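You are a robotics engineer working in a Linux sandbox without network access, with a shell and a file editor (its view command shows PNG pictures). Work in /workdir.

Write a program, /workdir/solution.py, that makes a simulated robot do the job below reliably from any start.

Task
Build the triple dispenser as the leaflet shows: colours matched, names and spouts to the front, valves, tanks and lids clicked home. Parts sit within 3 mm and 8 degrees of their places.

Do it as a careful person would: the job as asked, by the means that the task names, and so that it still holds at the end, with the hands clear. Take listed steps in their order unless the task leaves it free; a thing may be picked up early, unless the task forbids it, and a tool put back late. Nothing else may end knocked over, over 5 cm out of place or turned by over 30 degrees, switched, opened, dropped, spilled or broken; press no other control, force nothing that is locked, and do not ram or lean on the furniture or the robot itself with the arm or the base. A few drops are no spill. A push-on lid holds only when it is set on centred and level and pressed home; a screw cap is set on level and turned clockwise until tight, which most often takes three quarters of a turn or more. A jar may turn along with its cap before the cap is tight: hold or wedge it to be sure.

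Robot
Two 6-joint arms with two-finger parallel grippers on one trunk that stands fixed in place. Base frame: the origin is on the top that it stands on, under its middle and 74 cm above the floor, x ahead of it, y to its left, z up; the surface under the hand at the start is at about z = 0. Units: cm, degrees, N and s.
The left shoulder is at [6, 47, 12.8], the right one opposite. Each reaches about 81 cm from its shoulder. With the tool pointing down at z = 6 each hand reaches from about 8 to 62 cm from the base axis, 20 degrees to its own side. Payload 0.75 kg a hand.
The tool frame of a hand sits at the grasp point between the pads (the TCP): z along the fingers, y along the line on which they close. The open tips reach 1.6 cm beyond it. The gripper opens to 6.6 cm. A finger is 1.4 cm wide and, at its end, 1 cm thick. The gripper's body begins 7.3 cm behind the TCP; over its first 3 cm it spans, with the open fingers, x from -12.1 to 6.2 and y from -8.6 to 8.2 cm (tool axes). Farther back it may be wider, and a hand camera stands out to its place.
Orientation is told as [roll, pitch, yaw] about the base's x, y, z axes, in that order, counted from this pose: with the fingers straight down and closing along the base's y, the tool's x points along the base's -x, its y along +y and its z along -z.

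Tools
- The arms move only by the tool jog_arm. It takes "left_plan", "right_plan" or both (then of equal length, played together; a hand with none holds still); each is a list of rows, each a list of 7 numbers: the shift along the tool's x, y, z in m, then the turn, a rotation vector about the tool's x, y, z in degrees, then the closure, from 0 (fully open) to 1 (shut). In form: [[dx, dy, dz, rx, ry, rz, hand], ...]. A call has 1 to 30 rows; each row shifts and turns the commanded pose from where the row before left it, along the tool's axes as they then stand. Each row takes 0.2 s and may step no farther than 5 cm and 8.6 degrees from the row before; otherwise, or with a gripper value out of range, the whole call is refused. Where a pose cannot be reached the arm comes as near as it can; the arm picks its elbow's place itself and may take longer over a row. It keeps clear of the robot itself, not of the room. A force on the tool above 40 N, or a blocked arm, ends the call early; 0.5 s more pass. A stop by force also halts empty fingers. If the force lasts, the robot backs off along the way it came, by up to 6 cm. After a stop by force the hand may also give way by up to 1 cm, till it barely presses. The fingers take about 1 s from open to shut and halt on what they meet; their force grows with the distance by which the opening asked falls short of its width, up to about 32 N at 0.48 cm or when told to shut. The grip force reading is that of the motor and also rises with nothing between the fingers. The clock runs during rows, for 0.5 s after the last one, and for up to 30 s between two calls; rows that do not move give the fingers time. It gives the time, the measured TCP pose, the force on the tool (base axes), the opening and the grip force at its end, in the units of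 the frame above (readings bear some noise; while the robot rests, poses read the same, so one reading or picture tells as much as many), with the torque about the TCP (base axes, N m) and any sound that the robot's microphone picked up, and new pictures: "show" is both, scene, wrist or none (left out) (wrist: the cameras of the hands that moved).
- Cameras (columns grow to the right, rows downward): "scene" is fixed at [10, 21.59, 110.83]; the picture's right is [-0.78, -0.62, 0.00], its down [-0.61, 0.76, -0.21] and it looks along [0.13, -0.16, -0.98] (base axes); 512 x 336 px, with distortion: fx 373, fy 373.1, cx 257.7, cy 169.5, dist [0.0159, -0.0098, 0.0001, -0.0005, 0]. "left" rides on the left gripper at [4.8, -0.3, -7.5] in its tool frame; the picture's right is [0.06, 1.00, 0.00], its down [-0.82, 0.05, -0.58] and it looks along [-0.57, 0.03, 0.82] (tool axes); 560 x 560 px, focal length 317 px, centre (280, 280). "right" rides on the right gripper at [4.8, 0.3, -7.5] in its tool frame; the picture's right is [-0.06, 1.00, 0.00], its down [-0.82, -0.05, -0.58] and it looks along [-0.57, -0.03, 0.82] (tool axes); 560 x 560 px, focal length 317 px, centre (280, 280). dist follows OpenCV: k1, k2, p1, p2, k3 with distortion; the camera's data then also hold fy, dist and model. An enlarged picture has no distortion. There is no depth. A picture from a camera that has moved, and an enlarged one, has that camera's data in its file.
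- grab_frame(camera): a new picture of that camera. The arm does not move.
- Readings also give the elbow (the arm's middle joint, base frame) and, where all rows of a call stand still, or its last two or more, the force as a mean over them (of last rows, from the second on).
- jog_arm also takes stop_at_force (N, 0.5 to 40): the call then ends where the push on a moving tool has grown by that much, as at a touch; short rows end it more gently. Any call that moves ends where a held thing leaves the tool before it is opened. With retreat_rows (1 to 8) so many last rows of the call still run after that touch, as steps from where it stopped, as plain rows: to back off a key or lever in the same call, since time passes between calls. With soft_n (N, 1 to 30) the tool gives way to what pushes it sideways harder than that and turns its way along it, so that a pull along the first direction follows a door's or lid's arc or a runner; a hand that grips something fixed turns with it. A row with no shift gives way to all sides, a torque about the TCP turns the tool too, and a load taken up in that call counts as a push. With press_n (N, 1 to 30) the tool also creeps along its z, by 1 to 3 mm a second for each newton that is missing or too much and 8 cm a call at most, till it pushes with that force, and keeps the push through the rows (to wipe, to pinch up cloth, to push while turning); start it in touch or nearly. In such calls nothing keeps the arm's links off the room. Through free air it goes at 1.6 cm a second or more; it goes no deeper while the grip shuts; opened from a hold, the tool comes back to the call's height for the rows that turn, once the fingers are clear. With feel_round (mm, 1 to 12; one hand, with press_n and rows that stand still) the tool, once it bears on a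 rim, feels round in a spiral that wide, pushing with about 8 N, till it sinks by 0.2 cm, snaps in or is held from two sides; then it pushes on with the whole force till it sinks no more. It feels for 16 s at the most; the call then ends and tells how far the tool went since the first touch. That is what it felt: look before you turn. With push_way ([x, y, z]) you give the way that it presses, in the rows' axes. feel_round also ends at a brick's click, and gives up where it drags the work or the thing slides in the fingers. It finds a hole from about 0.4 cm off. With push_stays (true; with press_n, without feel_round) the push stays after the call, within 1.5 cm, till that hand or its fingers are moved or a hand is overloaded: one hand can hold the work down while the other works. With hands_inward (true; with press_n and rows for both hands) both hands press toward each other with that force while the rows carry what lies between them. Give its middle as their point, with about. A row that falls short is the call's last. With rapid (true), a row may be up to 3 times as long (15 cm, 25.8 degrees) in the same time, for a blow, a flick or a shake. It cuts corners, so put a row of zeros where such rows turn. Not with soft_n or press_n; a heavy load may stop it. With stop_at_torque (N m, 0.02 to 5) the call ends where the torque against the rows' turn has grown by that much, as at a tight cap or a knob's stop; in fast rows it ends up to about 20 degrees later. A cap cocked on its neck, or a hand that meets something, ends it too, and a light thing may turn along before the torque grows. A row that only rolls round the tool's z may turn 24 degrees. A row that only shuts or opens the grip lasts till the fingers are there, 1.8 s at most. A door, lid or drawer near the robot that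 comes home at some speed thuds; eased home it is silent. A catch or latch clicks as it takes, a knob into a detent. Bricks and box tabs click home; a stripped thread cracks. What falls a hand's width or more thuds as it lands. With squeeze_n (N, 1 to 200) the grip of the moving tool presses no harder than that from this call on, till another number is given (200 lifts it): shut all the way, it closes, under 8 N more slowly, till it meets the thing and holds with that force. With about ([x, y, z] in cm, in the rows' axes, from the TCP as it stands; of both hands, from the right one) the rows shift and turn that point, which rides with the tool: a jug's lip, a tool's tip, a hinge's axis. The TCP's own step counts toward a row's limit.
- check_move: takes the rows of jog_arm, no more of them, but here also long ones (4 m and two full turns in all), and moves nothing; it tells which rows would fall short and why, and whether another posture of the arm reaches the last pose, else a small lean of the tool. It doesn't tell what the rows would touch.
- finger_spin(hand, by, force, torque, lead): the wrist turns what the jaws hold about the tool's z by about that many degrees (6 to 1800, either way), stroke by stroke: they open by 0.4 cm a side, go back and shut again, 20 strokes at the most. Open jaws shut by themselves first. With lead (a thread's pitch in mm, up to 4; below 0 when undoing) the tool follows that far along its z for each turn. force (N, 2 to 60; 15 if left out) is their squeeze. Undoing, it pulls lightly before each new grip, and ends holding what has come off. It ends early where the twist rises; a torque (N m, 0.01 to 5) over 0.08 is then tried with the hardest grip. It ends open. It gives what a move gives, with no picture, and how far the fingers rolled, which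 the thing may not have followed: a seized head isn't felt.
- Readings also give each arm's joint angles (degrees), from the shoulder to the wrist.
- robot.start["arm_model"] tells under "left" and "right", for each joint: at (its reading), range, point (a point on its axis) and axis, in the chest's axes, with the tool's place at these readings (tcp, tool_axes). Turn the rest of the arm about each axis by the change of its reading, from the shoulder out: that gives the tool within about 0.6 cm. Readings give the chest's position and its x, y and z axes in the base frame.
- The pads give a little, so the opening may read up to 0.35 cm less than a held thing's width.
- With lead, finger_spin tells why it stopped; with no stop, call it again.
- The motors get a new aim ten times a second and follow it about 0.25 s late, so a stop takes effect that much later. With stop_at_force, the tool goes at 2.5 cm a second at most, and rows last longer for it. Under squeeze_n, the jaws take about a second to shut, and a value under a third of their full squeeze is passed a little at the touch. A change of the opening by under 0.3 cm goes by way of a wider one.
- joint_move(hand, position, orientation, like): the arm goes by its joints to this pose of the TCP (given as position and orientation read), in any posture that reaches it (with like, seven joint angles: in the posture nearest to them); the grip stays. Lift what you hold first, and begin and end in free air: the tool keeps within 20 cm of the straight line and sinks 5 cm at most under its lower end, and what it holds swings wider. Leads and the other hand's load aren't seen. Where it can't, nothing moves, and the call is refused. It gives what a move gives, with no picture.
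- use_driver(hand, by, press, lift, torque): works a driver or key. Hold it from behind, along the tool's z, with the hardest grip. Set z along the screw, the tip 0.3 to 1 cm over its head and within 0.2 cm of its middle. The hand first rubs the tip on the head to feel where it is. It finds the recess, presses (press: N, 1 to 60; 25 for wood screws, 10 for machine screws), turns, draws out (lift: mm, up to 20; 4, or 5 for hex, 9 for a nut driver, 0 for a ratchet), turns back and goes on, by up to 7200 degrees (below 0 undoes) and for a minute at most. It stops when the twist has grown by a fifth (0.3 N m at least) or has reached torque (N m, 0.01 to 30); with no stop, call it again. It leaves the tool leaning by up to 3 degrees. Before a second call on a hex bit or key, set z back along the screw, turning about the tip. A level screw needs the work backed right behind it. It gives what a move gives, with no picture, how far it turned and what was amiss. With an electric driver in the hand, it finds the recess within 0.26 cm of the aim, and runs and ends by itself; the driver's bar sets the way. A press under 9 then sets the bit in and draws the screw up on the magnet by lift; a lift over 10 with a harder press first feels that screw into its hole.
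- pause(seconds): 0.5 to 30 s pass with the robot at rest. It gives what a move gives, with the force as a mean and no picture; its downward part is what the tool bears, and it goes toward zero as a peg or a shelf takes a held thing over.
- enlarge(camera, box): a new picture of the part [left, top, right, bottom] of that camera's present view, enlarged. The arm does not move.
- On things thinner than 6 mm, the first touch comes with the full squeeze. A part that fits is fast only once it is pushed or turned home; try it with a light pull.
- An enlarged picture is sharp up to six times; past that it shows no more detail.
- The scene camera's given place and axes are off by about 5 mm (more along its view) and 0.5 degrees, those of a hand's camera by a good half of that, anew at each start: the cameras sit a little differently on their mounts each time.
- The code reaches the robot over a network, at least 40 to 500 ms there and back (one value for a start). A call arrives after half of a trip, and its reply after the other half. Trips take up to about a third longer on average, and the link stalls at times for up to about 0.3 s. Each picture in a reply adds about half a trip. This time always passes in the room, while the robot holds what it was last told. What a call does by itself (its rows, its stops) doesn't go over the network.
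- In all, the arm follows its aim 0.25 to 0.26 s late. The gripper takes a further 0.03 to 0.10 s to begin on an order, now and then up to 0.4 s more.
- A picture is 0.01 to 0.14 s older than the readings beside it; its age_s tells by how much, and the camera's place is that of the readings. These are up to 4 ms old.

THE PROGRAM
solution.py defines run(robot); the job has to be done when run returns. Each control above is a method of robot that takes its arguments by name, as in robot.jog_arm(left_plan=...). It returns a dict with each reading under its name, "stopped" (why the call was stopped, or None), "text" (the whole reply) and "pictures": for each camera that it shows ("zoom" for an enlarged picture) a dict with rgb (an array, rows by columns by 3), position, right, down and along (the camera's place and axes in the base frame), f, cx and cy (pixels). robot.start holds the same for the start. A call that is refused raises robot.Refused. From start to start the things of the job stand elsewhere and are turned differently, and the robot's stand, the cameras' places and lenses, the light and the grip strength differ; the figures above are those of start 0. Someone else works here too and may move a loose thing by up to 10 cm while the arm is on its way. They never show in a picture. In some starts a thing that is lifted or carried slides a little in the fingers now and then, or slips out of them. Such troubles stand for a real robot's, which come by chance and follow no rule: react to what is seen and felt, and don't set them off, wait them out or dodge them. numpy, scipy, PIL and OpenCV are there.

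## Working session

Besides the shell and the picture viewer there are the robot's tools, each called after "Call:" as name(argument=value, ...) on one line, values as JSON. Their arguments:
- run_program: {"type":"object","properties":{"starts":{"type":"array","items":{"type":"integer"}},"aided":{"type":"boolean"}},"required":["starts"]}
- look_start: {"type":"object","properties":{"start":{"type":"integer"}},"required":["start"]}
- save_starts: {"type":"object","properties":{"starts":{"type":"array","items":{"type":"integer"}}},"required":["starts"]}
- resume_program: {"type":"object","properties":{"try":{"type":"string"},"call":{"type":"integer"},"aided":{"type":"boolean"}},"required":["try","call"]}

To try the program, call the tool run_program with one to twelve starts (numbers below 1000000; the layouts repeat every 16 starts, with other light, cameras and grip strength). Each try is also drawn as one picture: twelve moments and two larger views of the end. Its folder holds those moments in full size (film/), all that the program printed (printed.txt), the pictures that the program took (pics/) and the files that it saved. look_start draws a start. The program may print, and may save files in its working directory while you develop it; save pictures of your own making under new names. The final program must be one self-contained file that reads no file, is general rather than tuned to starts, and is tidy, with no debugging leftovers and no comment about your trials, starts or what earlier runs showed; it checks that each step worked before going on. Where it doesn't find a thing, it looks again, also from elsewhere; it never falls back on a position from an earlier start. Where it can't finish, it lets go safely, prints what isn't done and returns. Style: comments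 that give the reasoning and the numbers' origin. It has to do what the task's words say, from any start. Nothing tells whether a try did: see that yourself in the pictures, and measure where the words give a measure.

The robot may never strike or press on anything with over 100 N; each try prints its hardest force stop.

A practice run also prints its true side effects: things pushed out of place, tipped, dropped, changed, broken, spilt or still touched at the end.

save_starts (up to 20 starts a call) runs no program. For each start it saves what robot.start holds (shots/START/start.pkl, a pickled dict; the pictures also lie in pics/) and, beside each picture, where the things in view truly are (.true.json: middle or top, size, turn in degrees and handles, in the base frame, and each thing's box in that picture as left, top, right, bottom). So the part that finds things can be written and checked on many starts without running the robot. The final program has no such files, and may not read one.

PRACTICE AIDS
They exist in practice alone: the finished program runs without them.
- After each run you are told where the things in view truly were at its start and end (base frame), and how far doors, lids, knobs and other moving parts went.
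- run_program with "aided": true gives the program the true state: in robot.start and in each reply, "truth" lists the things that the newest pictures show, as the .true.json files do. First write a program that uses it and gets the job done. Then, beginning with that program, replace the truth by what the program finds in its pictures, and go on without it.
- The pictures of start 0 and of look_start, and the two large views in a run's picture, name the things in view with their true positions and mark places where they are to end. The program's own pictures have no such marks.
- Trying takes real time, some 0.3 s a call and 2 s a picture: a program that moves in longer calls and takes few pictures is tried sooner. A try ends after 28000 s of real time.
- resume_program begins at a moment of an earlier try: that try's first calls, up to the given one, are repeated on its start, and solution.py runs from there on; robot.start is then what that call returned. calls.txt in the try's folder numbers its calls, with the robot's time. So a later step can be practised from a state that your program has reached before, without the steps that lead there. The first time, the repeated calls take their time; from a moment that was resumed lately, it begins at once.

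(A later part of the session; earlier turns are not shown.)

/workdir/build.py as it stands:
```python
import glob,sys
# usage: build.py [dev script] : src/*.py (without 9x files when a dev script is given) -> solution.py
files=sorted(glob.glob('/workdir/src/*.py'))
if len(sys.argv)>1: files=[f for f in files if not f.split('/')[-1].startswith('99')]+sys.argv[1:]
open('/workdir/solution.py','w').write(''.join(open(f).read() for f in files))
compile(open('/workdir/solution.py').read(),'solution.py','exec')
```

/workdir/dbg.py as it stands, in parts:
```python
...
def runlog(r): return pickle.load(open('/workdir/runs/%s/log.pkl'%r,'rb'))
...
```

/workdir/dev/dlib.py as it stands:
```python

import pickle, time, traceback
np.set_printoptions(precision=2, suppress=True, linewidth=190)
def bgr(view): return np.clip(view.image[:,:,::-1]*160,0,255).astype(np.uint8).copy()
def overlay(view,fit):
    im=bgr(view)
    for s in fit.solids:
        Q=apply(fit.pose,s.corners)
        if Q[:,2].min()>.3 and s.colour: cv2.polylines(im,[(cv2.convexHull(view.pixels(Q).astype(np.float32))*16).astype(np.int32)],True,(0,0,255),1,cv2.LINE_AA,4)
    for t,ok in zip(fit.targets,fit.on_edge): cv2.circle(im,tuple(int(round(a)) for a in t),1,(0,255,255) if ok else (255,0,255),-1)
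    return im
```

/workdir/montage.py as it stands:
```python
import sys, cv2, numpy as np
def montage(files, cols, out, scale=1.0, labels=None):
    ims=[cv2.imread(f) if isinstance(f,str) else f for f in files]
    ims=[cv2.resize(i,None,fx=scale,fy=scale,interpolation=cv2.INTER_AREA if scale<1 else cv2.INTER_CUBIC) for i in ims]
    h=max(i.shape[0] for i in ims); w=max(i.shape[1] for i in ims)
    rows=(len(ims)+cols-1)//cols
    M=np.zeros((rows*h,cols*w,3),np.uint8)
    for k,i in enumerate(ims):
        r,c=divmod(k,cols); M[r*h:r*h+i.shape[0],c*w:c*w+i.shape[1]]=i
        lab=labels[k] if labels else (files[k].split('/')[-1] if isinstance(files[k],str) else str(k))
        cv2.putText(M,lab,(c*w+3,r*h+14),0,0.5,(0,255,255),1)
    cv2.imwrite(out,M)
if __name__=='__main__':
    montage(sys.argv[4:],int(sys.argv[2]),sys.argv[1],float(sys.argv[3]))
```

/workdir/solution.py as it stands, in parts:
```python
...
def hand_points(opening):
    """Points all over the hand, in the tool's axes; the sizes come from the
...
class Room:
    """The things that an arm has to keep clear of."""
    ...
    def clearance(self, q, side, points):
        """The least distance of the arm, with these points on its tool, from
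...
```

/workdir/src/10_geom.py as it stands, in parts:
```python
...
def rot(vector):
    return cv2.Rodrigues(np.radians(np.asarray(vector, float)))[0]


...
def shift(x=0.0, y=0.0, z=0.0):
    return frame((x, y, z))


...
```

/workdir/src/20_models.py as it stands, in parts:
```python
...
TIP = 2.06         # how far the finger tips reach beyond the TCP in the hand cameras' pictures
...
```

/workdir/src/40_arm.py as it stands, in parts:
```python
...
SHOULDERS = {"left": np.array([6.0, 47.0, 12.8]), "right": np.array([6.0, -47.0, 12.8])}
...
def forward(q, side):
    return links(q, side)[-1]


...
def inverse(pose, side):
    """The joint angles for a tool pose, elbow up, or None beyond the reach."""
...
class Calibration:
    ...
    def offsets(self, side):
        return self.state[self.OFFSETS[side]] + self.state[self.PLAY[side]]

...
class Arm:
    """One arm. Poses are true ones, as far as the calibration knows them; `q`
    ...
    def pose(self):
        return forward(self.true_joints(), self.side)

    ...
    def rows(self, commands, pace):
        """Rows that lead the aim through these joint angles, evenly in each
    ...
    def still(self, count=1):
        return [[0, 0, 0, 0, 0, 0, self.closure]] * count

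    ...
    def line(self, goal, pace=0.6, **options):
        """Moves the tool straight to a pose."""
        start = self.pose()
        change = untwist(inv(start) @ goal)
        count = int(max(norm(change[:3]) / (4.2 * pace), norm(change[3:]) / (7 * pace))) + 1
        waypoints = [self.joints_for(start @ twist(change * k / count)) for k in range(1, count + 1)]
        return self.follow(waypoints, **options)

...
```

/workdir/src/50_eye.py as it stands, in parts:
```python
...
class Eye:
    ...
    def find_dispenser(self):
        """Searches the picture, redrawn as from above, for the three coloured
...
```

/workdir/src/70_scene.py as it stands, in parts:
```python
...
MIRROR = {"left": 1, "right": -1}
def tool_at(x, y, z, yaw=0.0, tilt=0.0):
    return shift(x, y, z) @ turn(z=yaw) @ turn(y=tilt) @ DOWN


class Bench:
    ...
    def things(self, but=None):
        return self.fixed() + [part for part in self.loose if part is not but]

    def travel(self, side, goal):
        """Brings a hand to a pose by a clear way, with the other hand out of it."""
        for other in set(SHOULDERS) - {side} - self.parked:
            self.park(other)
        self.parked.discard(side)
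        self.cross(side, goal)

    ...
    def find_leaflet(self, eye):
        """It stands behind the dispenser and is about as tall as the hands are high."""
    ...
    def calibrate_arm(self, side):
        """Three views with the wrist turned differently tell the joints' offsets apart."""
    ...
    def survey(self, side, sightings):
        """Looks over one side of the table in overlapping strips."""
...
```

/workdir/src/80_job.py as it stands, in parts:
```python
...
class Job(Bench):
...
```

View /workdir/start0/pics/000_scene.png

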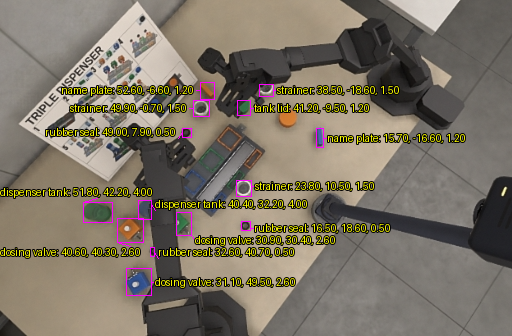

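```bash
cd /workdir && cat runs/009_start12/printed.txt | cut -c1-220 | head -250; ls v pics | head -80
```

```text
base [36.35  9.78 -0.1  -0.27] n 18
blue [('left', np.float64(2.5)), ('left', np.float64(2.9)), ('left', np.float64(0.0)), ('left', np.float64(0.1)), ('left', np.float64(0.0)), (None, inf)]
green [('right', np.float64(4.9)), ('left', np.float64(1.7)), ('left', np.float64(0.0)), ('left', np.float64(0.0)), ('left', np.float64(0.0)), ('left', np.float64(1.6))]
orange [('right', np.float64(2.4)), ('left', np.float64(1.7)), ('left', np.float64(0.4)), ('left', np.float64(0.7)), ('left', np.float64(1.2)), ('right', np.float64(1.3))]
== orange plate right [ 0.  0. 90.] 89.72776922279695
   fit 1 1 51 1.00 [ 0.    0.07 -0.12  0.06 -0.02 -0.2 ] [0.03 0.04 0.12 0.61 0.64 0.43]
   fit 2 1 66 1.00 [ 0.07  0.05 -0.02  0.08 -0.18 -0.08] [0.02 0.03 0.07 0.57 0.56 0.29]
picked w 1.29 [ 0.02  0.01 -0.01  0.17 -0.12  0.02]
   fit 3 1 54 1.00 [ 0.01  0.04  0.04 -0.15 -0.13  0.14] [0.02 0.03 0.04 1.29 0.52 0.27]
hover t98 [-0.08 -0.01  3.38] [-0.07  0.28] F [1.3, 0.6, 2.2] None w 1.29   
   fit 4 26 248 0.76 [-0.04  0.06 -0.04 -0.17 -0.04 -0.2 ] [0.01 0.01 0.05 0.12 0.32 0.06]
   fit 5 1 49 0.59 [ 0.01 -0.03  0.07  0.11  0.03  0.19] [0.03 0.03 0.04 0.95 0.69 0.32]
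seen t98 [-0.07 -0.15  3.49] [0.13 0.33] F [1.3, 0.6, 2.2] None w 1.29   
at t99 [-0.05  0.01  2.  ] [ 0.04 -0.25] F [0.8, 1.2, 2.2] None w 1.29   
   fit 6 26 252 0.70 [ 0.04 -0.03  0.03 -0.24 -0.03 -0.06] [0.01 0.01 0.05 0.11 0.34 0.05]
   fit 7 1 36 0.44 [-0.01  0.03 -0.02 -0.04  0.   -0.1 ] [0.03 0.06 0.06 0.9  0.69 0.38]
seen t99 [-0.1  -0.02  1.98] [ 0.22 -0.22] F [0.8, 1.2, 2.2] None w 1.29   
at t102 [-0.   -0.02  1.17] [-0.09  0.  ] F [0.0, -0.8, -2.7] None w 1.29   
   fit 8 26 259 0.65 [ 0.03  0.04 -0.01  0.1  -0.07 -0.07] [0.01 0.01 0.04 0.11 0.32 0.05]
   fit 9 1 36 0.25 [-0.    0.02 -0.01 -0.01 -0.    0.19] [0.03 0.03 0.09 0.99 0.69 0.55]
seen t102 [-0.06 -0.05  1.17] [-0.04 -0.02] F [0.0, -0.8, -2.7] None w 1.29   
ready t106 [-0.05 -0.09  1.05] [-0.15  0.12] F [-2.9, -6.0, 0.4] None w 1.29   
  0.86 t107 [-0.02 -0.05  1.05] [-0.05  0.12] F [-2.3, -4.8, 0.4] [-2.26, -3.94, 0.28] w 1.29   
  0.61 t108 [0.02 0.12 0.96] [0.25 0.01] F [-1.4, -2.5, 0.8] [-1.37, -3.14, 0.96] w 1.29   
  0.36 t109 [0.1  0.25 0.8 ] [ 0.55 -0.09] F [0.0, 0.0, 0.9] [-0.45, -0.02, 1.5] w 1.29   
  0.11 t111 [0.1  0.24 0.65] [ 0.45 -0.09] F [-1.0, -3.2, 4.0] [-0.8, -2.16, 4.65] w 1.29   
  -0.14 t112 [0.13 0.23 0.63] [ 0.46 -0.09] F [-0.8, -2.4, 8.7] [-1.33, -2.19, 8.3] w 1.29   
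  -0.39 t113 [0.18 0.2  0.55] [ 0.56 -0.1 ] F [-1.8, -6.2, 13.8] [-1.83, -4.82, 14.16] w 1.29   
  -0.64 t114 [0.18 0.19 0.54] [ 0.55 -0.1 ] F [-1.7, -4.5, 15.8] [-1.47, -4.72, 15.65] w 1.29   
  -0.89 t115 [0.19 0.14 0.4 ] [ 0.55 -0.1 ] F [-2.6, -6.2, 16.2] [-2.21, -6.4, 17.29] w 1.3   
  -1.14 t116 [0.19 0.12 0.34] [ 0.55 -0.1 ] F [-3.6, -9.8, 17.3] [-3.44, -9.84, 17.55] w 1.29   
  -1.39 t118 [0.18 0.08 0.17] [ 0.55 -0.11] F [-4.7, -11.2, 17.3] [-3.64, -10.94, 17.78] w 1.29   
  -1.64 t119 [0.19 0.07 0.16] [ 0.55 -0.11] F [-6.1, -17.1, 21.1] [-6.25, -16.32, 20.66] w 1.29   
  -1.89 t120 [0.19 0.08 0.15] [ 0.55 -0.11] F [-6.3, -16.3, 24.1] [-6.51, -15.82, 23.79] w 1.3   
  -2.14 t121 [0.19 0.07 0.1 ] [ 0.66 -0.21] F [-7.1, -15.7, 23.3] [-7.31, -16.05, 24.46] w 1.3   
  -2.39 t122 [0.19 0.13 0.05] [ 0.76 -0.21] F [-7.4, -18.0, 24.3] [-8.21, -17.96, 24.23] w 1.3   
  -2.64 t124 [ 0.2   0.29 -0.13] [ 1.16 -0.32] F [-6.1, -14.6, 25.5] [-6.39, -14.38, 25.33] w 1.3   
  -2.89 t125 [ 0.2   0.34 -0.19] [ 1.36 -0.42] F [-6.5, -15.4, 24.8] [-7.03, -15.29, 25.46] w 1.3   
  -3.14 t126 [ 0.21  0.41 -0.38] [ 1.35 -0.53] F [-6.6, -14.3, 30.0] [-7.11, -13.8, 29.56] w 1.31   
   fit 10 26 270 0.60 [ 0.01 -0.01 -0.05  0.15 -0.03 -0.09] [0.01 0.01 0.04 0.1  0.3  0.05]
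   fit 11 1 56 0.32 [ 0.64 -0.85 -0.11 -3.72 -2.27 -0.77] [0.04 0.11 0.13 1.69 0.7  0.54]
pressed t126 [ 0.13  0.36 -0.33] [ 1.39 -0.66] F [-6.6, -14.3, 30.0] [-7.11, -13.8, 29.56] w 1.31   
eased t128 [ 0.07  0.29 -0.13] [ 0.62 -0.16] F [-2.8, -4.8, -0.5] [-2.59, -4.86, -0.06] w 1.3   
   fit 12 26 513 0.76 [-0.07  0.07 -0.02 -0.    0.12  0.15] [0.01 0.01 0.01 0.07 0.12 0.05]
   fit 13 1 53 0.51 [-0.47 -0.58 -0.16 -2.37  2.57  0.06] [0.01 0.14 0.24 1.99 1.25 0.48]
placed [-0.4  -0.29 -0.3  -1.75  2.41  0.04]
== orange valve left [0. 0. 0.] -0.31517226245901664
   fit 14 4 79 0.89 [ 0.43  0.56 -0.08  1.37 -0.77  1.98] [0.04 0.03 0.07 0.44 0.46 0.5 ]
   fit 15 4 107 0.94 [ 0.11  0.03  0.1  -0.16  0.09  0.18] [0.02 0.02 0.03 0.33 0.38 0.34]
picked w 4.53 [ 0.05  0.   -0.07  0.08 -0.27  0.45]
   fit 16 4 145 0.77 [-0.   -0.02  0.1  -0.67  1.59  0.42] [0.02 0.02 0.01 0.26 0.31 0.24]
hover t149 [0.46 0.2  2.68] [ 1.04 -0.47] F [0.3, -0.9, 2.0] None w 4.53   
   fit 17 27 184 0.79 [ 0.51  0.17 -0.05  0.17 -1.42  0.12] [0.02 0.02 0.02 0.23 0.35 0.08]
   fit 18 4 138 0.78 [-0.03 -0.01  0.01 -0.2   0.28 -0.02] [0.02 0.02 0.01 0.25 0.31 0.24]
seen t149 [-0.01  0.03  2.74] [0.8  0.15] F [0.3, -0.9, 2.0] None w 4.53   
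at t153 [-0.16  0.06  1.09] [0.47 0.36] F [5.8, -9.8, 0.0] None w 4.53   
   fit 19 27 131 0.95 [ 0.08 -0.02 -0.01 -0.23 -0.34  0.1 ] [0.02 0.02 0.02 0.22 0.35 0.08]
   fit 20 4 133 0.79 [-0.02 -0.    0.01 -0.04  0.24  0.04] [0.02 0.02 0.02 0.27 0.32 0.25]
seen t153 [-0.25  0.07  1.08] [0.57 0.63] F [5.8, -9.8, 0.0] None w 4.53   
at t156 [-0.01 -0.04  1.13] [0.11 0.11] F [1.2, -2.1, -2.2] None w 4.53   
   fit 21 27 137 0.85 [ 0.02 -0.02 -0.01 -0.21  0.05  0.07] [0.02 0.02 0.02 0.21 0.34 0.08]
   fit 22 4 135 0.76 [-0.    0.    0.    0.06  0.03 -0.01] [0.02 0.02 0.02 0.27 0.33 0.25]
seen t156 [-0.06 -0.06  1.11] [0.23 0.19] F [1.2, -2.1, -2.2] None w 4.53   
ready t160 [-0.11  0.04  0.82] [0.02 0.1 ] F [6.4, -10.2, 0.3] None w 4.53   
  0.71 t161 [-0.09  0.09  0.64] [-0.08 -0.02] F [6.8, -9.7, -0.2] [6.3, -9.94, -0.56] w 4.53   
  0.46 t162 [-0.07  0.12  0.51] [-0.18 -0.13] F [6.0, -10.7, 0.0] [6.52, -9.84, 0.2] w 4.53   
  0.21 t163 [-0.03  0.09  0.53] [-0.28 -0.23] F [4.9, -7.1, -0.3] [4.74, -7.23, -0.07] w 4.53   
  -0.04 t164 [0.05 0.03 0.4 ] [-0.48 -0.44] F [6.0, -8.7, 0.4] [5.26, -7.85, 0.3] w 4.53   
  -0.29 t166 [0.07 0.06 0.25] [-0.59 -0.45] F [5.4, -7.7, 0.7] [5.44, -8.14, 0.34] w 4.53   
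  -0.54 t167 [0.08 0.05 0.09] [-0.69 -0.56] F [5.3, -7.9, 0.9] [5.06, -7.96, 0.81] w 4.53   
  -0.79 t168 [0.1  0.04 0.06] [-0.78 -0.67] F [5.5, -7.9, 3.8] [4.77, -7.9, 4.19] w 4.53   
  -1.04 t169 [0.13 0.02 0.06] [-0.88 -0.77] F [4.3, -7.0, 4.8] [3.87, -7.26, 6.08] w 4.53   
  -1.29 t170 [ 0.17 -0.03  0.08] [-1.09 -0.88] F [2.0, -5.8, 8.1] [3.24, -5.86, 7.59] w 4.53   
  -1.54 t171 [ 0.19 -0.05  0.09] [-1.39 -0.99] F [3.4, -6.0, 8.6] [3.68, -6.12, 8.81] w 4.52   
  -1.79 t172 [ 0.2  -0.05  0.08] [-1.49 -1.1 ] F [2.7, -5.3, 8.6] [3.57, -5.02, 9.84] w 4.52   
  -2.04 t174 [ 0.21 -0.05  0.08] [-1.49 -1.1 ] F [0.2, -0.8, 8.3] [0.99, -1.76, 8.66] w 4.52   
  -2.29 t175 [ 0.25 -0.06  0.05] [-1.69 -1.31] F [1.3, -3.9, 11.5] [1.87, -3.47, 12.58] w 4.52   
  -2.54 t176 [ 0.26 -0.06  0.02] [-1.79 -1.32] F [0.3, -1.7, 12.9] [1.54, -2.4, 13.69] w 4.52   
  -2.79 t177 [ 0.33 -0.04 -0.13] [-1.97 -1.62] F [0.5, -1.3, 13.8] [0.48, -1.4, 13.5] w 4.48  {'heard': 'snap'} 
  -3.04 t178 [ 0.35 -0.04 -0.14] [-1.96 -1.72] F [-1.4, 0.3, 12.6] [-0.42, -0.46, 14.27] w 4.48   
  -3.29 t180 [ 0.36 -0.05 -0.15] [-1.96 -1.73] F [-0.8, 1.1, 16.6] [-1.49, 1.04, 15.76] w 4.51   
  -3.54 t181 [ 0.38 -0.05 -0.15] [-2.05 -1.93] F [-3.3, 1.9, 19.4] [-2.35, 1.26, 19.54] w 4.51   
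  -3.79 t182 [ 0.4  -0.05 -0.16] [-2.15 -2.04] F [-3.0, 2.5, 21.4] [-2.8, 2.49, 21.61] w 4.51   
  -4.04 t183 [ 0.41 -0.07 -0.17] [-2.45 -2.25] F [-3.0, 2.6, 21.8] [-2.91, 1.99, 22.05] w 4.52   
  -4.29 t184 [ 0.42 -0.07 -0.18] [-2.45 -2.25] F [-5.5, 7.4, 24.6] [-5.83, 6.94, 22.86] w 4.52   
  -4.54 t185 [ 0.43 -0.06 -0.18] [-2.44 -2.35] F [-7.3, 8.0, 27.1] [-6.62, 7.83, 26.65] w 4.52   
   fit 23 27 133 0.73 [ 0.2   0.05  0.05 -0.03 -0.84  0.1 ] [0.02 0.01 0.03 0.23 0.35 0.09]
   fit 24 4 121 0.74 [-0.24  0.07  0.13  1.59  4.9  -0.31] [0.02 0.02 0.02 0.27 0.37 0.26]
pressed t185 [ 0.02 -0.03 -0.11] [-0.8  2.7] F [-7.3, 8.0, 27.1] [-6.62, 7.83, 26.65] w 4.52   
eased t187 [-0.21  0.28  0.85] [1.   3.89] F [-2.7, 4.0, -3.2] [-3.24, 4.34, -1.98] w 4.51  {'heard': 'pop'} 
   fit 25 27 371 0.68 [-0.06 -0.1  -0.   -0.35  0.34 -0.39] [0.02 0.02 0.02 0.17 0.26 0.08]
   fit 26 4 90 0.98 [ 0.21 -0.31 -0.82 -1.31 -0.76 -0.15] [0.04 0.03 0.04 0.53 0.61 0.4 ]
placed [-0.05 -0.01  0.01 -0.31  3.12 -0.21]
no move seal
== orange tank left [ -2.09  -7.82 -29.95] -59.89199797767887
   fit 27 1 85 0.71 [ 0.21  0.51 -0.01  0.83 -0.39  2.17] [0.04 0.04 0.05 0.34 0.34 3.74]
   fit 28 1 96 0.86 [-0.06 -0.17  0.02 -0.62  0.67  0.18] [0.02 0.02 0.03 0.2  0.22 1.83]
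picked w 4.65 [ 0.01 -0.02 -0.01 -0.17 -0.19 -0.33]
   fit 29 1 129 0.88 [ 0.08 -0.12  0.04 -0.35  0.73 -0.04] [0.01 0.01 0.01 0.14 0.19 0.69]
hover t206 [-0.2  -0.1   4.02] [ 0.13 -0.28] F [-6.1, 7.6, -3.8] None w 4.65   
   fit 30 31 172 0.74 [-0.12 -0.14  0.12 -0.37  0.4  -0.42] [0.02 0.01 0.05 0.23 0.24 0.13]
   fit 31 1 107 0.80 [-0.02  0.02  0.    0.08  0.16  0.1 ] [0.03 0.03 0.01 0.25 0.34 0.69]
seen t206 [-0.21  0.07  3.87] [ 0.45 -0.15] F [-6.1, 7.6, -3.8] None w 4.65   
at t207 [0.01 0.09 2.86] [ 0.36 -0.01] F [0.5, -1.1, 1.4] None w 4.65   
   fit 32 31 174 0.72 [-0.05 -0.01  0.1  -0.    0.11 -0.1 ] [0.02 0.01 0.05 0.23 0.24 0.12]
   fit 33 1 105 0.77 [-0.    0.01 -0.    0.1   0.07  0.1 ] [0.04 0.03 0.01 0.26 0.39 0.69]
seen t207 [-0.03  0.12  2.8 ] [0.53 0.05] F [0.5, -1.1, 1.4] None w 4.65   
at t211 [0.01 0.08 1.81] [0.13 0.25] F [0.1, -1.7, -2.0] None w 4.65   
   fit 34 31 179 0.68 [-0.02 -0.01  0.1  -0.06  0.08 -0.01] [0.02 0.01 0.05 0.23 0.24 0.13]
   fit 35 1 104 0.84 [ 0.08 -0.12 -0.03 -0.84 -0.45  0.11] [0.03 0.03 0.01 0.28 0.33 0.69]
seen t211 [ 0.06 -0.04  1.68] [-0.67 -0.2 ] F [0.1, -1.7, -2.0] None w 4.65   
ready t214 [-0.27 -0.12  1.55] [-0.15  0.54] F [4.5, -8.2, 2.0] None w 4.65   
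  1.65 t215 [-0.24 -0.12  1.38] [-0.21  0.45] F [4.7, -6.4, 2.1] [4.72, -7.52, 1.6] w 4.65   
  1.40 t217 [-0.24 -0.14  1.18] [-0.21  0.45] F [5.3, -7.9, 1.4] [4.25, -7.55, 1.75] w 4.65   
  1.15 t218 [-0.28 -0.1   0.83] [-0.16  0.54] F [4.6, -7.7, 1.9] [4.22, -6.9, 1.65] w 4.65   
  0.90 t219 [-0.31 -0.08  0.54] [-0.16  0.53] F [4.3, -6.9, 1.5] [4.39, -7.5, 1.27] w 4.65   
  0.65 t220 [-0.24 -0.1   0.44] [-0.27  0.36] F [4.9, -9.5, 4.1] [5.31, -9.16, 3.99] w 4.65   
  0.40 t221 [-0.24 -0.07  0.37] [-0.29  0.14] F [5.0, -7.6, 4.7] [5.12, -7.56, 5.08] w 4.65  {'heard': 'snap'} 
  0.15 t222 [-0.23 -0.09  0.37] [-0.34  0.05] F [3.6, -5.2, 2.9] [3.22, -5.45, 4.27] w 4.65   
  -0.10 t224 [-0.2  -0.1   0.37] [-0.5  -0.21] F [4.3, -6.6, 7.4] [3.2, -6.39, 7.9] w 4.65   
  -0.35 t225 [-0.18 -0.11  0.37] [-0.6  -0.38] F [3.4, -5.0, 8.3] [3.13, -5.58, 8.73] w 4.65   
  -0.60 t226 [-0.16 -0.13  0.37] [-0.81 -0.73] F [3.0, -5.3, 9.4] [3.25, -5.52, 10.01] w 4.65   
  -0.85 t227 [-0.15 -0.13  0.37] [-0.87 -0.82] F [2.4, -4.8, 10.3] [2.1, -4.41, 10.7] w 4.65   
  -1.10 t228 [-0.11 -0.15  0.37] [-0.97 -0.99] F [2.2, -2.6, 11.8] [0.62, -2.74, 12.7] w 4.65   
  -1.35 t230 [-0.07 -0.16  0.37] [-1.04 -1.3 ] F [0.8, -2.9, 12.5] [1.44, -2.76, 13.5] w 4.65   
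  -1.60 t231 [-0.04 -0.18  0.38] [-1.15 -1.47] F [1.8, -2.5, 14.1] [0.93, -2.88, 14.27] w 4.65   
  -1.85 t232 [ 0.02 -0.22  0.37] [-1.3  -1.73] F [1.3, -1.6, 15.5] [0.55, -2.33, 15.84] w 4.65   
  -2.10 t233 [ 0.06 -0.23  0.37] [-1.56 -2.16] F [0.0, -2.4, 17.3] [0.53, -2.45, 17.18] w 4.65   
  -2.35 t234 [ 0.11 -0.24  0.36] [-1.59 -2.39] F [0.5, -2.6, 17.6] [-0.05, -2.1, 18.26] w 4.65   
  -2.60 t235 [ 0.16 -0.29  0.37] [-1.74 -2.64] F [-1.2, -2.1, 18.9] [-0.39, -1.3, 19.45] w 4.65   
  -2.85 t237 [ 0.21 -0.31  0.38] [-1.9 -2.9] F [0.3, -2.6, 20.4] [0.22, -1.65, 20.14] w 4.65   
  -3.10 t238 [ 0.25 -0.33  0.37] [-1.95 -2.99] F [-0.4, -1.0, 20.5] [-1.55, 0.36, 20.02] w 4.65   
  -3.35 t239 [ 0.38 -0.43  0.34] [-2.16 -3.33] F [-0.7, -1.2, 23.8] [-0.75, -1.48, 22.71] w 4.62   
  -3.60 t240 [ 0.6  -0.2  -0.26] [-1.99 -3.44] F [3.6, -1.2, 15.9] [0.76, -1.0, 21.3] w 4.67  {'heard': 'snap'} 
   fit 36 31 170 0.65 [ 0.17  0.   -0.35  0.21 -0.63  0.51] [0.02 0.01 0.04 0.24 0.24 0.1 ]
   fit 37 1 106 0.78 [-0.28  0.19  0.12  1.41  2.11  0.03] [0.03 0.03 0.01 0.31 0.36 0.69]
pressed t240 [ 0.07 -0.1   0.16] [-0.6  -1.27] F [3.6, -1.2, 15.9] [0.76, -1.0, 21.3] w 4.67  {'heard': 'snap'} 
eased t242 [-0.75  0.29  1.11] [0.76 1.65] F [-4.3, 5.7, -3.1] [-2.1, 4.05, -3.69] w 4.65  {'heard': 'pop, pop'} 
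   fit 38 31 218 0.63 [-0.19 -0.11  0.21 -0.41  0.41 -0.39] [0.02 0.01 0.05 0.22 0.21 0.13]
   fit 39 1 84 0.55 [-0.72  1.28 -0.69  4.53 -1.77  0.93] [0.05 0.1  0.05 0.77 0.44 1.87]
placed [-1.49  1.58  0.46  5.29 -0.14  0.56]
== strainer left [ -2.09  -7.82 -29.95] -59.94624529245265
   fit 40 4 107 0.90 [ 0.14  1.   -0.22  2.84  0.02 -0.27] [0.03 0.02 0.06 0.4  0.41 3.69]
   fit 41 4 124 0.94 [ 0.06 -0.06 -0.07 -0.17  0.1  -0.53] [0.03 0.02 0.04 0.37 0.38 1.81]
picked w 4.55 [-0.03 -0.02 -0.19 -0.3   0.09 -0.26]
   fit 42 4 152 0.62 [-0.05  0.01  0.08  0.17  1.17  0.11] [0.05 0.03 0.04 0.47 0.57 0.69]
hover t262 [-0.13  0.    4.95] [ 0.31 -0.54] F [-5.4, 10.8, -4.0] None w 4.55   
   fit 43 32 187 0.65 [-0.06 -0.14  0.04 -0.26  0.04 -0.61] [0.02 0.02 0.04 0.13 0.09 0.16]
   fit 44 4 153 0.52 [-0.04  0.01  0.03 -0.03  0.47 -0.01] [0.04 0.03 0.03 0.48 0.47 0.69]
seen t262 [-0.14  0.12  4.89] [ 0.5  -0.04] F [-5.4, 10.8, -4.0] None w 4.55   
at t265 [0.02 0.08 3.45] [ 0.14 -0.13] F [-2.2, 2.5, -1.6] None w 4.55   
   fit 45 32 191 0.60 [ 0.02  0.04 -0.04  0.02  0.2  -0.36] [0.02 0.02 0.04 0.12 0.09 0.13]
   fit 46 4 153 0.52 [-0.02  0.    0.01 -0.09  0.3  -0.  ] [0.04 0.03 0.03 0.48 0.47 0.68]
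seen t265 [-0.06  0.06  3.49] [0.1  0.11] F [-2.2, 2.5, -1.6] None w 4.55   
at t268 [ 0.07 -0.09  2.88] [-0.4  -0.61] F [1.3, -3.0, 17.8] None w 4.55   
   fit 47 32 189 0.40 [ 0.03  0.   -0.    0.09  0.15 -0.13] [0.02 0.02 0.05 0.19 0.12 0.13]
   fit 48 4 156 0.58 [ 0.06 -0.04  0.18 -1.89 -3.56 -0.06] [0.04 0.03 0.03 0.49 0.55 0.69]
seen t268 [ 0.08 -0.13  3.05] [-2.35 -4.15] F [1.3, -3.0, 17.8] None w 4.55   
ready t272 [-0.08  0.06  2.19] [ 0.03 -0.05] F [0.9, -2.3, 19.8] None w 4.55   
  2.05 t273 [0.   0.13 1.87] [ 0.11 -0.09] F [3.2, -3.4, 26.9] [2.27, -3.0, 25.42] w 4.46   
  1.80 t275 [0.21 0.08 1.73] [ 0.04 -0.4 ] F [4.0, -4.6, 24.5] [2.59, -3.9, 21.38] w 4.47  {'heard': 'pop'} 
  1.55 t276 [-0.04  0.04  0.21] [0.53 1.06] F [-0.2, -0.4, 14.1] [1.65, -3.23, 15.4] w 4.47  {'heard': 'snap'} 
  1.30 t277 [-0.05  0.04  0.2 ] [0.53 1.06] F [0.0, -1.1, 19.2] [0.2, -1.12, 18.85] w 4.46   
  1.05 t278 [-0.09  0.06  0.16] [0.53 1.07] F [1.8, -3.9, 23.5] [2.09, -4.16, 22.45] w 4.46   
  0.80 t279 [-0.08  0.05  0.15] [0.37 0.81] F [1.7, -2.8, 24.4] [1.31, -2.99, 25.0] w 4.47   
  0.55 t280 [-0.04  0.03  0.15] [0.32 0.73] F [0.5, -2.4, 27.3] [0.49, -2.02, 26.21] w 4.47   
  0.30 t282 [-0.05  0.04  0.15] [0.17 0.47] F [0.6, -1.4, 28.2] [0.76, -3.05, 28.16] w 4.47   
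   fit 49 32 238 0.50 [ 0.15  0.02 -0.32  0.08 -0.18  0.37] [0.01 0.01 0.04 0.21 0.15 0.1 ]
   fit 50 4 164 0.29 [ 0.21 -0.1   0.65 -1.57 -3.23  0.09] [0.08 0.05 0.05 0.81 1.14 0.69]
pressed t282 [-0.11  0.05  0.16] [0.21 0.48] F [0.6, -1.4, 28.2] [0.76, -3.05, 28.16] w 4.47   
eased t283 [-0.05  0.04  0.15] [0.17 0.47] F [0.0, -3.0, 27.3] [0.68, -2.33, 27.77] w 4.47   
   fit 51 32 256 0.43 [ 0.15  0.   -0.33  0.14 -0.17  0.12] [0.02 0.02 0.05 0.19 0.19 0.12]
   fit 52 4 132 0.77 [ 0.15  0.11  0.34 -0.44  0.12 -0.01] [0.05 0.04 0.05 0.83 0.81 1.79]
placed [ 0.1   0.15  0.49 -0.27  0.59  0.7 ]
== orange lid right [ 15.69 -20.45  73.83] 105.00436842763372
   fit 53 1 79 1.00 [-0.21  0.04  0.29  0.66  0.21  0.43] [0.01 0.02 0.03 0.4  0.42 2.72]
   fit 54 1 96 1.00 [ 0.06  0.02  0.01 -0.02  0.04 -0.24] [0.01 0.02 0.02 0.37 0.38 1.69]
picked w 5.34 [-0.03 -0.01 -0.06 -0.2   0.08 -0.1 ]
   fit 55 1 110 0.85 [ 0.01  0.07  0.01 -0.34  0.47  0.01] [0.01 0.02 0.02 0.44 0.4  0.68]
hover t307 [-0.22 -0.02  5.55] [ 0.14 -0.49] F [-4.7, -5.8, -4.4] None w 5.34   
   fit 56 36 292 0.49 [-0.29  0.17 -0.03  0.37 -0.11  0.31] [0.03 0.04 0.07 0.12 0.09 0.15]
   fit 57 1 107 0.80 [-0.01 -0.01  0.01 -0.11  0.08 -0.02] [0.01 0.02 0.02 0.42 0.4  0.68]
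seen t307 [-0.3  -0.06  5.58] [ 0.09 -0.45] F [-4.7, -5.8, -4.4] None w 5.34   
at t309 [0.03 0.04 3.56] [-0.32  0.08] F [0.3, 1.0, 2.5] None w 5.34   
   fit 58 36 277 0.40 [-0.2  -0.   -0.01  0.31  0.22 -0.03] [0.03 0.04 0.06 0.16 0.13 0.15]
   fit 59 1 108 0.85 [-0.   -0.   -0.    0.42  0.09  0.04] [0.01 0.02 0.02 0.44 0.42 0.69]
seen t309 [-0.05  0.    3.55] [0.23 0.13] F [0.3, 1.0, 2.5] None w 5.34   
at t312 [0.08 0.01 2.42] [0.02 0.12] F [6.9, 8.0, 1.7] None w 5.34   
   fit 60 36 263 0.54 [-0.18  0.01  0.02  0.23  0.06  0.02] [0.03 0.03 0.07 0.18 0.22 0.15]
   fit 61 1 107 0.85 [ 0.    0.01  0.   -0.35  0.21  0.01] [0.01 0.02 0.02 0.41 0.4  0.68]
seen t312 [ 0.   -0.01  2.4 ] [-0.26  0.29] F [6.9, 8.0, 1.7] None w 5.34   
ready t314 [-0.02  0.01  2.58] [-0.14  0.27] F [5.8, 8.3, 2.5] None w 5.34   
  2.45 t315 [-0.03 -0.12  2.46] [-0.14  0.28] F [5.3, 8.1, 1.2] [6.29, 8.11, 1.68] w 5.34   
  2.20 t316 [ 0.05 -0.07  2.42] [0.01 0.06] F [5.1, 7.3, 1.6] [5.75, 7.28, 1.78] w 5.34   
  1.95 t317 [-0.01 -0.12  2.05] [-0.04  0.26] F [5.5, 8.4, 2.1] [6.29, 7.67, 1.38] w 5.34   
  1.70 t318 [-0.07 -0.14  1.73] [-0.01  0.35] F [3.0, 4.2, -0.2] [4.81, 6.67, 1.0] w 5.34   
  1.45 t319 [-0.02 -0.13  1.68] [0.05 0.15] F [5.6, 6.8, 1.6] [5.39, 7.08, 1.63] w 5.34   
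  1.20 t321 [-0.03 -0.13  1.37] [0.05 0.15] F [5.4, 7.1, 1.5] [5.64, 7.93, 2.29] w 5.34   
  0.95 t322 [-0.04 -0.1   1.32] [0.22 0.02] F [5.0, 7.9, 2.8] [5.98, 7.83, 3.06] w 5.34   
  0.70 t323 [-0.05 -0.05  1.29] [ 0.37 -0.21] F [5.6, 6.9, 2.0] [5.67, 7.62, 3.35] w 5.34   
  0.45 t324 [-0.09 -0.08  0.96] [ 0.3 -0.1] F [5.8, 5.8, 1.0] [4.93, 6.25, 1.7] w 5.34   
  0.20 t325 [-0.08 -0.06  0.82] [ 0.29 -0.18] F [5.5, 5.6, 1.4] [4.47, 6.08, 2.0] w 5.34   
  -0.05 t326 [-0.09 -0.03  0.62] [ 0.48 -0.23] F [4.7, 7.2, 4.1] [4.59, 6.25, 3.83] w 5.34  {'heard': 'snap'} 
  -0.30 t328 [-0.09 -0.03  0.62] [ 0.55 -0.34] F [5.0, 6.6, 5.6] [5.13, 5.79, 5.46] w 5.34   
  -0.55 t329 [-0.12  0.02  0.63] [ 0.72 -0.48] F [3.0, 4.3, 5.1] [3.53, 4.55, 5.27] w 5.34  {'heard': 'pop, snap'} 
  -0.80 t330 [-0.11  0.04  0.63] [ 0.87 -0.7 ] F [4.0, 5.7, 7.0] [3.92, 4.87, 7.74] w 5.34   
  -1.05 t331 [-0.13  0.05  0.63] [ 1.02 -0.93] F [4.2, 5.0, 7.8] [4.53, 5.29, 8.34] w 5.34   
  -1.30 t332 [-0.11  0.09  0.63] [ 1.19 -1.06] F [3.3, 3.7, 8.9] [2.69, 3.42, 8.13] w 5.34   
  -1.55 t334 [-0.06  0.14  0.67] [ 1.38 -1.11] F [2.7, 2.6, 10.1] [2.75, 2.99, 10.29] w 5.34   
  -1.80 t335 [-0.07  0.15  0.68] [ 1.58 -1.54] F [2.9, 3.2, 12.9] [2.93, 2.99, 12.19] w 5.34   
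  -2.05 t336 [-0.06  0.17  0.68] [ 1.58 -1.54] F [1.5, -0.4, 10.8] [0.99, 0.61, 10.86] w 5.34   
  -2.30 t337 [-0.04  0.26  0.63] [ 1.84 -1.69] F [2.1, 2.2, 12.5] [1.76, 1.74, 13.49] w 5.34  {'heard': 'pop'} 
  -2.55 t338 [-0.01  0.29  0.62] [ 1.99 -1.92] F [2.5, 1.4, 14.3] [1.88, 1.63, 14.72] w 5.34   
  -2.80 t339 [0.03 0.34 0.6 ] [ 2.14 -2.14] F [1.3, 1.4, 15.7] [1.84, 1.04, 15.91] w 5.34   
   fit 62 36 266 0.55 [-0.15  0.    0.1   0.17 -0.16  0.06] [0.02 0.03 0.05 0.17 0.19 0.13]
   fit 63 1 87 0.84 [-0.05 -0.12  0.04 -2.95  1.11 -0.06] [0.01 0.02 0.02 0.53 0.45 0.69]
pressed t339 [0.02 0.1  0.57] [-0.76 -1.03] F [1.3, 1.4, 15.7] [1.84, 1.04, 15.91] w 5.34   
eased t341 [-0.24 -0.19  2.28] [-2.3  -0.28] F [-5.1, -5.4, -3.7] [-4.93, -6.05, -2.9] w 5.34   
   fit 64 36 438 0.50 [-0.05  0.15 -0.04  0.25  0.16  0.43] [0.02 0.04 0.05 0.11 0.13 0.08]
   fit 65 1 84 0.00 [ 0.03  0.8   0.61  3.64 -0.53  0.54] [0.25 0.25 0.35 2.02 2.04 2.02]
placed [-0.21  0.64  2.86  1.33 -0.82  0.03]
pics:

v:
a.png
b.png
```

```bash
cd /workdir && head -c 1500 runs/009_start12/calls.txt; echo; ls runs/009_start12 | head -20; python3 - <<'E'
from dbg import *
L=runlog('006_start0'); print(type(L),len(L)); print(L[0].keys() if isinstance(L,list) else L.keys())
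print(L[3]['read'])
E
cat dev/xlib.py | head -50
```

```text
1 4.2 s jog_arm
2 6.8 s jog_arm
3 6.8 s grab_frame
4 12.1 s jog_arm
5 12.2 s grab_frame
6 14.5 s jog_arm
7 14.6 s grab_frame
8 17.6 s jog_arm
9 17.7 s grab_frame
10 21.4 s jog_arm
11 21.4 s grab_frame
12 23.7 s jog_arm
13 23.8 s grab_frame
14 26.9 s enlarge
15 27.3 s enlarge
16 27.5 s enlarge
17 29.4 s jog_arm
18 29.4 s grab_frame
19 32.1 s enlarge
20 33.9 s jog_arm
21 34.0 s grab_frame
22 38.4 s jog_arm
23 38.4 s grab_frame
24 41.1 s jog_arm
25 41.2 s grab_frame
26 44.8 s jog_arm
27 44.8 s grab_frame
28 48.6 s jog_arm
29 53.0 s jog_arm
30 53.0 s grab_frame
31 55.5 s jog_arm
32 55.6 s grab_frame
33 59.5 s jog_arm
34 59.5 s grab_frame
35 61.5 s enlarge
36 61.7 s enlarge
37 63.3 s jog_arm
38 63.4 s grab_frame
39 66.4 s jog_arm
40 66.4 s grab_frame
41 71.0 s jog_arm
42 71.1 s grab_frame
43 73.5 s jog_arm
44 73.5 s grab_frame
45 76.2 s jog_arm
46 76.3 s grab_frame
47 88.0 s jog_arm
48 88.0 s grab_frame
49 89.4 s jog_arm
50 89.4 s grab_frame
51 90.6 s jog_arm
52 91.5 s jog_arm
53 93.1 s jog_arm
54 94.3 s jog_arm
55 94.3 s grab_frame
56 97.8 s jog_arm
57 97.8 s grab_frame
58 99.2 s jog_arm
59 99.2 s grab_frame
60 100.5 s jog_arm
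61 101.5 s jog_arm
62 102.5 s jog_arm
63 102.5 s grab_frame
64 103.9 s jog_arm
65 104.9 s jog_arm
66 105.9 s jog_arm
67 107.0 s jog_arm
68 108.2 s jog_arm
69 109.4 s jog_arm
70 110.6 s jog_arm
71 111.8 s jog_arm
72 112.9 s jog_arm
73 114.1 s jog_arm
74 115.3 s jog_arm
75 116.5 s jog_arm
76 117.6 s jog_arm
77 118.8 s jog_arm
78 120.0 s jog_arm
79 121.2 s jog
calls.txt
film
film.png
o001.jpg
o002.jpg
o003.jpg
o004.jpg
o005.jpg
o006.jpg
o007.jpg
o008.jpg
o009.jpg
o010.jpg
o011.jpg
o012.jpg
o013.jpg
o014.jpg
o015.jpg
o016.jpg
o017.jpg
<class 'list'> 25
dict_keys(['name', 'hand', 'pic', 'read'])
{'stopped': None, 'clock': 12.6, 'left_position': [17.69, 12.35, 27.8], 'left_orientation': [0.7, 0.3, 0.2], 'left_contact_force': [-0.9, 5.4, -2.8], 'left_wrist_torque': [0.13, 0.01, -0.03], 'left_grip_width': 6.6, 'left_grip_force': 0.1, 'left_joint angles': [71.3, 2.5, 0.0, 77.4, 0.1, 100.8, 71.5], 'left_elbow': [8.13, 39.92, 42.68], 'right_position': [30.11, -35.33, 27.86], 'right_orientation': [0.2, 0.8, -0.2], 'right_contact_force': [1.6, 1.9, 0.8], 'right_wrist_torque': [-0.06, 0.06, -0.01], 'right_grip_width': 6.6, 'right_grip_force': 0.0, 'right_joint angles': [25.4, -16.2, 0.0, 97.5, 0.6, 99.4, 25.6], 'right_elbow': [3.72, -47.94, 43.24], "left joints allow a turn about the tool's z of": [240.0, -100.0], 'chest position': [-0.0, -0.0, 12.79], 'chest axes': [[1.0, 0.0, 0.0], [0.0, 1.0, 0.0], [0.0, 0.0, 1.0]], 'truth': [{'name': 'name plate', 'centre': [15.7, -16.6, 1.2], 'size': [5.4, 1.4, 2.4], 'yaw': 131.0, 'tilt': 0, 'foot_top_z': [0.0, 2.4]}, {'name': 'rubber seal', 'centre': [16.5, 18.6, 0.5], 'size': [2.6, 2.6, 0.9], 'yaw': 110.0, 'tilt': 0, 'foot_top_z': [0.0, 0.9]}, {'name': 'strainer', 'centre': [23.8, 10.5, 1.5], 'size': [4.7, 4.7, 3.0], 'yaw': 38.0, 'tilt': 0, 'foot_top_z':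 [0.0, 3.0]}, {'name': 'name plate', 'centre': [49.2, -20.2, 1.2], 'size': [5.4, 1.4, 2.4], 'yaw': -143.0, 'tilt': 0, 'foot_top_z': [0.0, 2.4]}, {'name': 'rubber seal', 'centre': [49.0, 7.9, 0.5], 'size': [2.6, 2.6, 0.9], 'yaw': -74.0, 'tilt': 0, 'foot_top_z': [0.0, 0.9]}, {'name': 'strainer', 'centre': [49.9, -0.7, 1.5], 'size': [4.7, 4.7, 3.0], 'yaw': -83.0, 'tilt': 0, 'foot_top_z': [0.0, 3.0]}, {'name': 'name plate', 'centre': [52.6, -6.6, 1.2], 'size': [5.4, 1.4, 2.4], 'yaw': -10.0, 'tilt': 0, 'foot_top_z': [0.0, 2.4]}, {'name': 'rubber seal', 'centre': [32.6, 40.7, 0.5], 'size': [2.6, 2.6, 0.9], 'yaw': -85.0, 'tilt': 0, 'foot_top_z': [0.0, 0.9]}, {'name': 'strainer', 'centre': [38.5, -18.6, 1.5], 'size': [4.7, 4.7, 3.0], 'yaw': -115.0, 'tilt': 0, 'foot_top_z': [0.0, 3.0]}, {'name': 'dosing valve', 'centre': [31.1, 49.5, 2.6], 'size': [4.6, 7.2, 5.2], 'yaw': 72.0, 'tilt': 0, 'foot_top_z': [0.0, 5.2]}, {'name': 'dispenser tank', 'centre': [40.4, 32.2, 4.0], 'size': [4.8, 4.8, 8.0], 'yaw': -92.0, 'tilt': 0, 'foot_top_z': [0.0, 8.0]}, {'name': 'tank lid', 'centre': [38.9, -28.6, 1.2], 'size': [5.4, 5.4, 2.4], 'yaw': 55.0, 'tilt': 0, 'foot_top_z': [0.0, 2.4]}, {'name': 'dosing valve', 'centre': [30.9, 30.4, 2.6], 'size': [4.6, 7.2, 5.2], 'yaw': -95.0, 'tilt': 0, 'foot_top_z': [0.0, 5.2]}, {'name': 'dispenser tank', 'centre': [51.8, 42.2, 4.0], 'size': [4.8, 4.8, 8.0], 'yaw': -171.0, 'tilt': 0, 'foot_top_z': [0.0, 8.0]}, {'name': 'tank lid', 'centre': [41.2, -9.5, 1.2], 'size': [5.4, 5.4, 2.4], 'yaw': -82.0, 'tilt': 0, 'foot_top_z': [0.0, 2.4]}, {'name': 'dosing valve', 'centre': [40.6, 40.3, 2.6], 'size': [4.6, 7.2, 5.2], 'yaw': -96.0, 'tilt': 0, 'foot_top_z': [0.0, 5.2]}]}
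import cv2, numpy as np, pickle, json, time
from scipy.spatial.transform import Rotation as Rot
np.set_printoptions(precision=2, suppress=True, linewidth=160)
R0=np.diag([-1.,1,-1])
def ori(rpy): return Rot.from_euler('xyz',rpy,degrees=True).as_matrix()@R0
def rpy(R): return Rot.from_matrix(R@R0).as_euler('xyz',degrees=True)
class X:
    def __init__(s,robot):
        s.robot=robot; s.r=robot.start; s.grip={'left':0,'right':0}; s.log=[]; s.n=0
    def pose(s,h): return np.array(s.r[h+'_position'],float), ori(s.r[h+'_orientation'])
    def jog(s,h,rows,show=None,**k):
        kw={h+'_plan':[[float(x) for x in r] for r in rows]}
        if show: kw['show']=show
        s.r=s.robot.jog_arm(**kw,**k); return s.r
    def say(s,h,t=''):
        r=s.r
        print(t,h,'t',r['clock'],r[h+'_position'],r[h+'_orientation'],'F',r[h+'_contact_force'],'w',r[h+'_grip_width'],r[h+'_grip_force'],'q',r[h+'_joint angles'],r['stopped'] or '',{k:v for k,v in r.items() if 'sound' in k} or '')
    def rows(s,h,p,R,step=3.,ang=7.,frm=None):
        p0,Ra=frm or s.pose(h); p=np.array(p,float)
        rv=Rot.from_matrix(Ra.T@R).as_rotvec()
        n=max(1,int(np.ceil(max(np.linalg.norm(p-p0)/step,np.degrees(np.linalg.norm(rv))/ang))))
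        out=[];Rc=Ra;dR=Rot.from_rotvec(rv/n).as_matrix()
        for i in range(n):
            out.append([*(Rc.T@(p-p0)/n/100),*np.degrees(rv/n),s.grip[h]]);Rc=Rc@dR
        return out
    def go(s,h,p,o,it=1,step=3.,**k):
        R=ori(o) if np.ndim(o)==1 else o
        for j in range(it):
            rows=s.rows(h,p,R,step)
            while rows:
                s.jog(h,rows[:30],**k); rows=rows[30:]
        return s.r
    def keep(s,name,pic):
        s.log.append(dict(name=name,pic=pic,read={k:v for k,v in s.r.items() if k not in('pictures','text')}))
        cv2.imwrite(name+'.png',pic['rgb'][:,:,::-1])
        return pic
    def snap(s,cam,name): return s.keep(name,s.robot.grab_frame(camera=cam)['pictures'][cam])
    def zoom(s,cam,box,name): return s.keep(name,s.robot.enlarge(camera=cam,box=[int(b) for b in box])['pictures']['zoom'])
    def zoom_at(s,cam,pic,P,half,name):
        u=proj(pic,P); H,W=pic['rgb'].shape[:2]; hy=half*H/W
        u=np.clip(u,[half,hy],[W-half,H-hy])
        return s.zoom(cam,[u[0]-half,u[1]-hy,u[0]+half,u[1]+hy],name)
    def done(s): pickle.dump(s.log,open('log.pkl','wb'))
def proj(pic,P):
    d=np.array(P,float)-pic['position']; z=d@pic['along']
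    return np.array([pic['cx']+pic['f']*(d@pic['right'])/z,pic['cy']+pic['f']*(d@pic['down'])/z])
```

```bash
cd /workdir && cat >> dev/dlib.py <<'E'
LOG=[]; TAG=['']
_send=Arm.send
def send(self,rows,**o):
    ok=_send(self,rows,**o); r=self.reply; h=self.side
    LOG.append(dict(tag=TAG[0],side=h,cmd=self.command.copy(),q=self.q.copy(),off=self.calibration.offsets(h).copy(),F=r[h+'_contact_force'],T=r[h+'_wrist_torque'],M=r.get(h+'_mean force'),stopped=r['stopped'],heard=r.get('heard'),clock=r['clock'],w=self.opening,n=len(rows),o=o,text=r['text'] if o or r['stopped'] else ''))
    return ok
Arm.send=send
def dump(): pickle.dump(LOG,open('log.pkl','wb'))
E
cat > dev/e7.py <<'E'
def run(robot):
    b=Job(robot); eye=b.find_dispenser(); b.find_leaflet(eye); S=[]
    for side in('left','right'):
        b.calibrate_arm(side); b.survey(side,S)
    room=Room(b.things())
    for side,r in (('left',56),('left',46),('left',34),('right',54),('right',40)):
        arm=b.arms[side]; best=None
        for az in range(-70,20,3):
            p=SHOULDERS[side]+rot((0,0,az*MIRROR[side]))@(r,0,0); T=tool_at(p[0],p[1],TIP+.3,az*MIRROR[side])
            g=room.clearance(inverse(T,side),side,hand_points(1.0))[0]
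            if p[0]>14 and (best is None or g>best[0]): best=g,T
        g,T=best; print(side,r,g,T[:3,3]); arm.closure=1; TAG[0]='go'
        b.travel(side,shift(z=6)@T)
        def raw(P,still=2): arm.send(arm.rows([inverse(P,side)],1)+arm.still(still))
        C=forward(arm.command,side); out=rot((0,0,arm.q[0]))[:,0]
        for name,d,n in (('up',(0,0,.4),8),('down',(0,0,-.4),10),('in',-out*.25,6),('out',out*.25,6),('down2',(0,0,-.15),6)):
            TAG[0]='%s %d %s'%(side,r,name)
            for k in range(n): C=shift(*d)@C; raw(C)
        TAG[0]='%s %d touch'%(side,r)
        for k in range(30):
            C=shift(z=-.3)@C; raw(C,3)
            print('%.2f'%arm.pose()[2,3],arm.reply[side+'_mean force'][2],end=' | ')
            if arm.reply[side+'_mean force'][2]>14: break
        print()
        TAG[0]='%s %d leave'%(side,r)
        for k in range(8): C=shift(z=.5)@C; raw(C,3)
        arm.sag,arm.way=arm.SAG.copy(),np.zeros(6); arm.line(shift(z=8)@T)
    dump()
E
python3 build.py dev/dlib.py dev/e7.py
```

```text
(no output)
```

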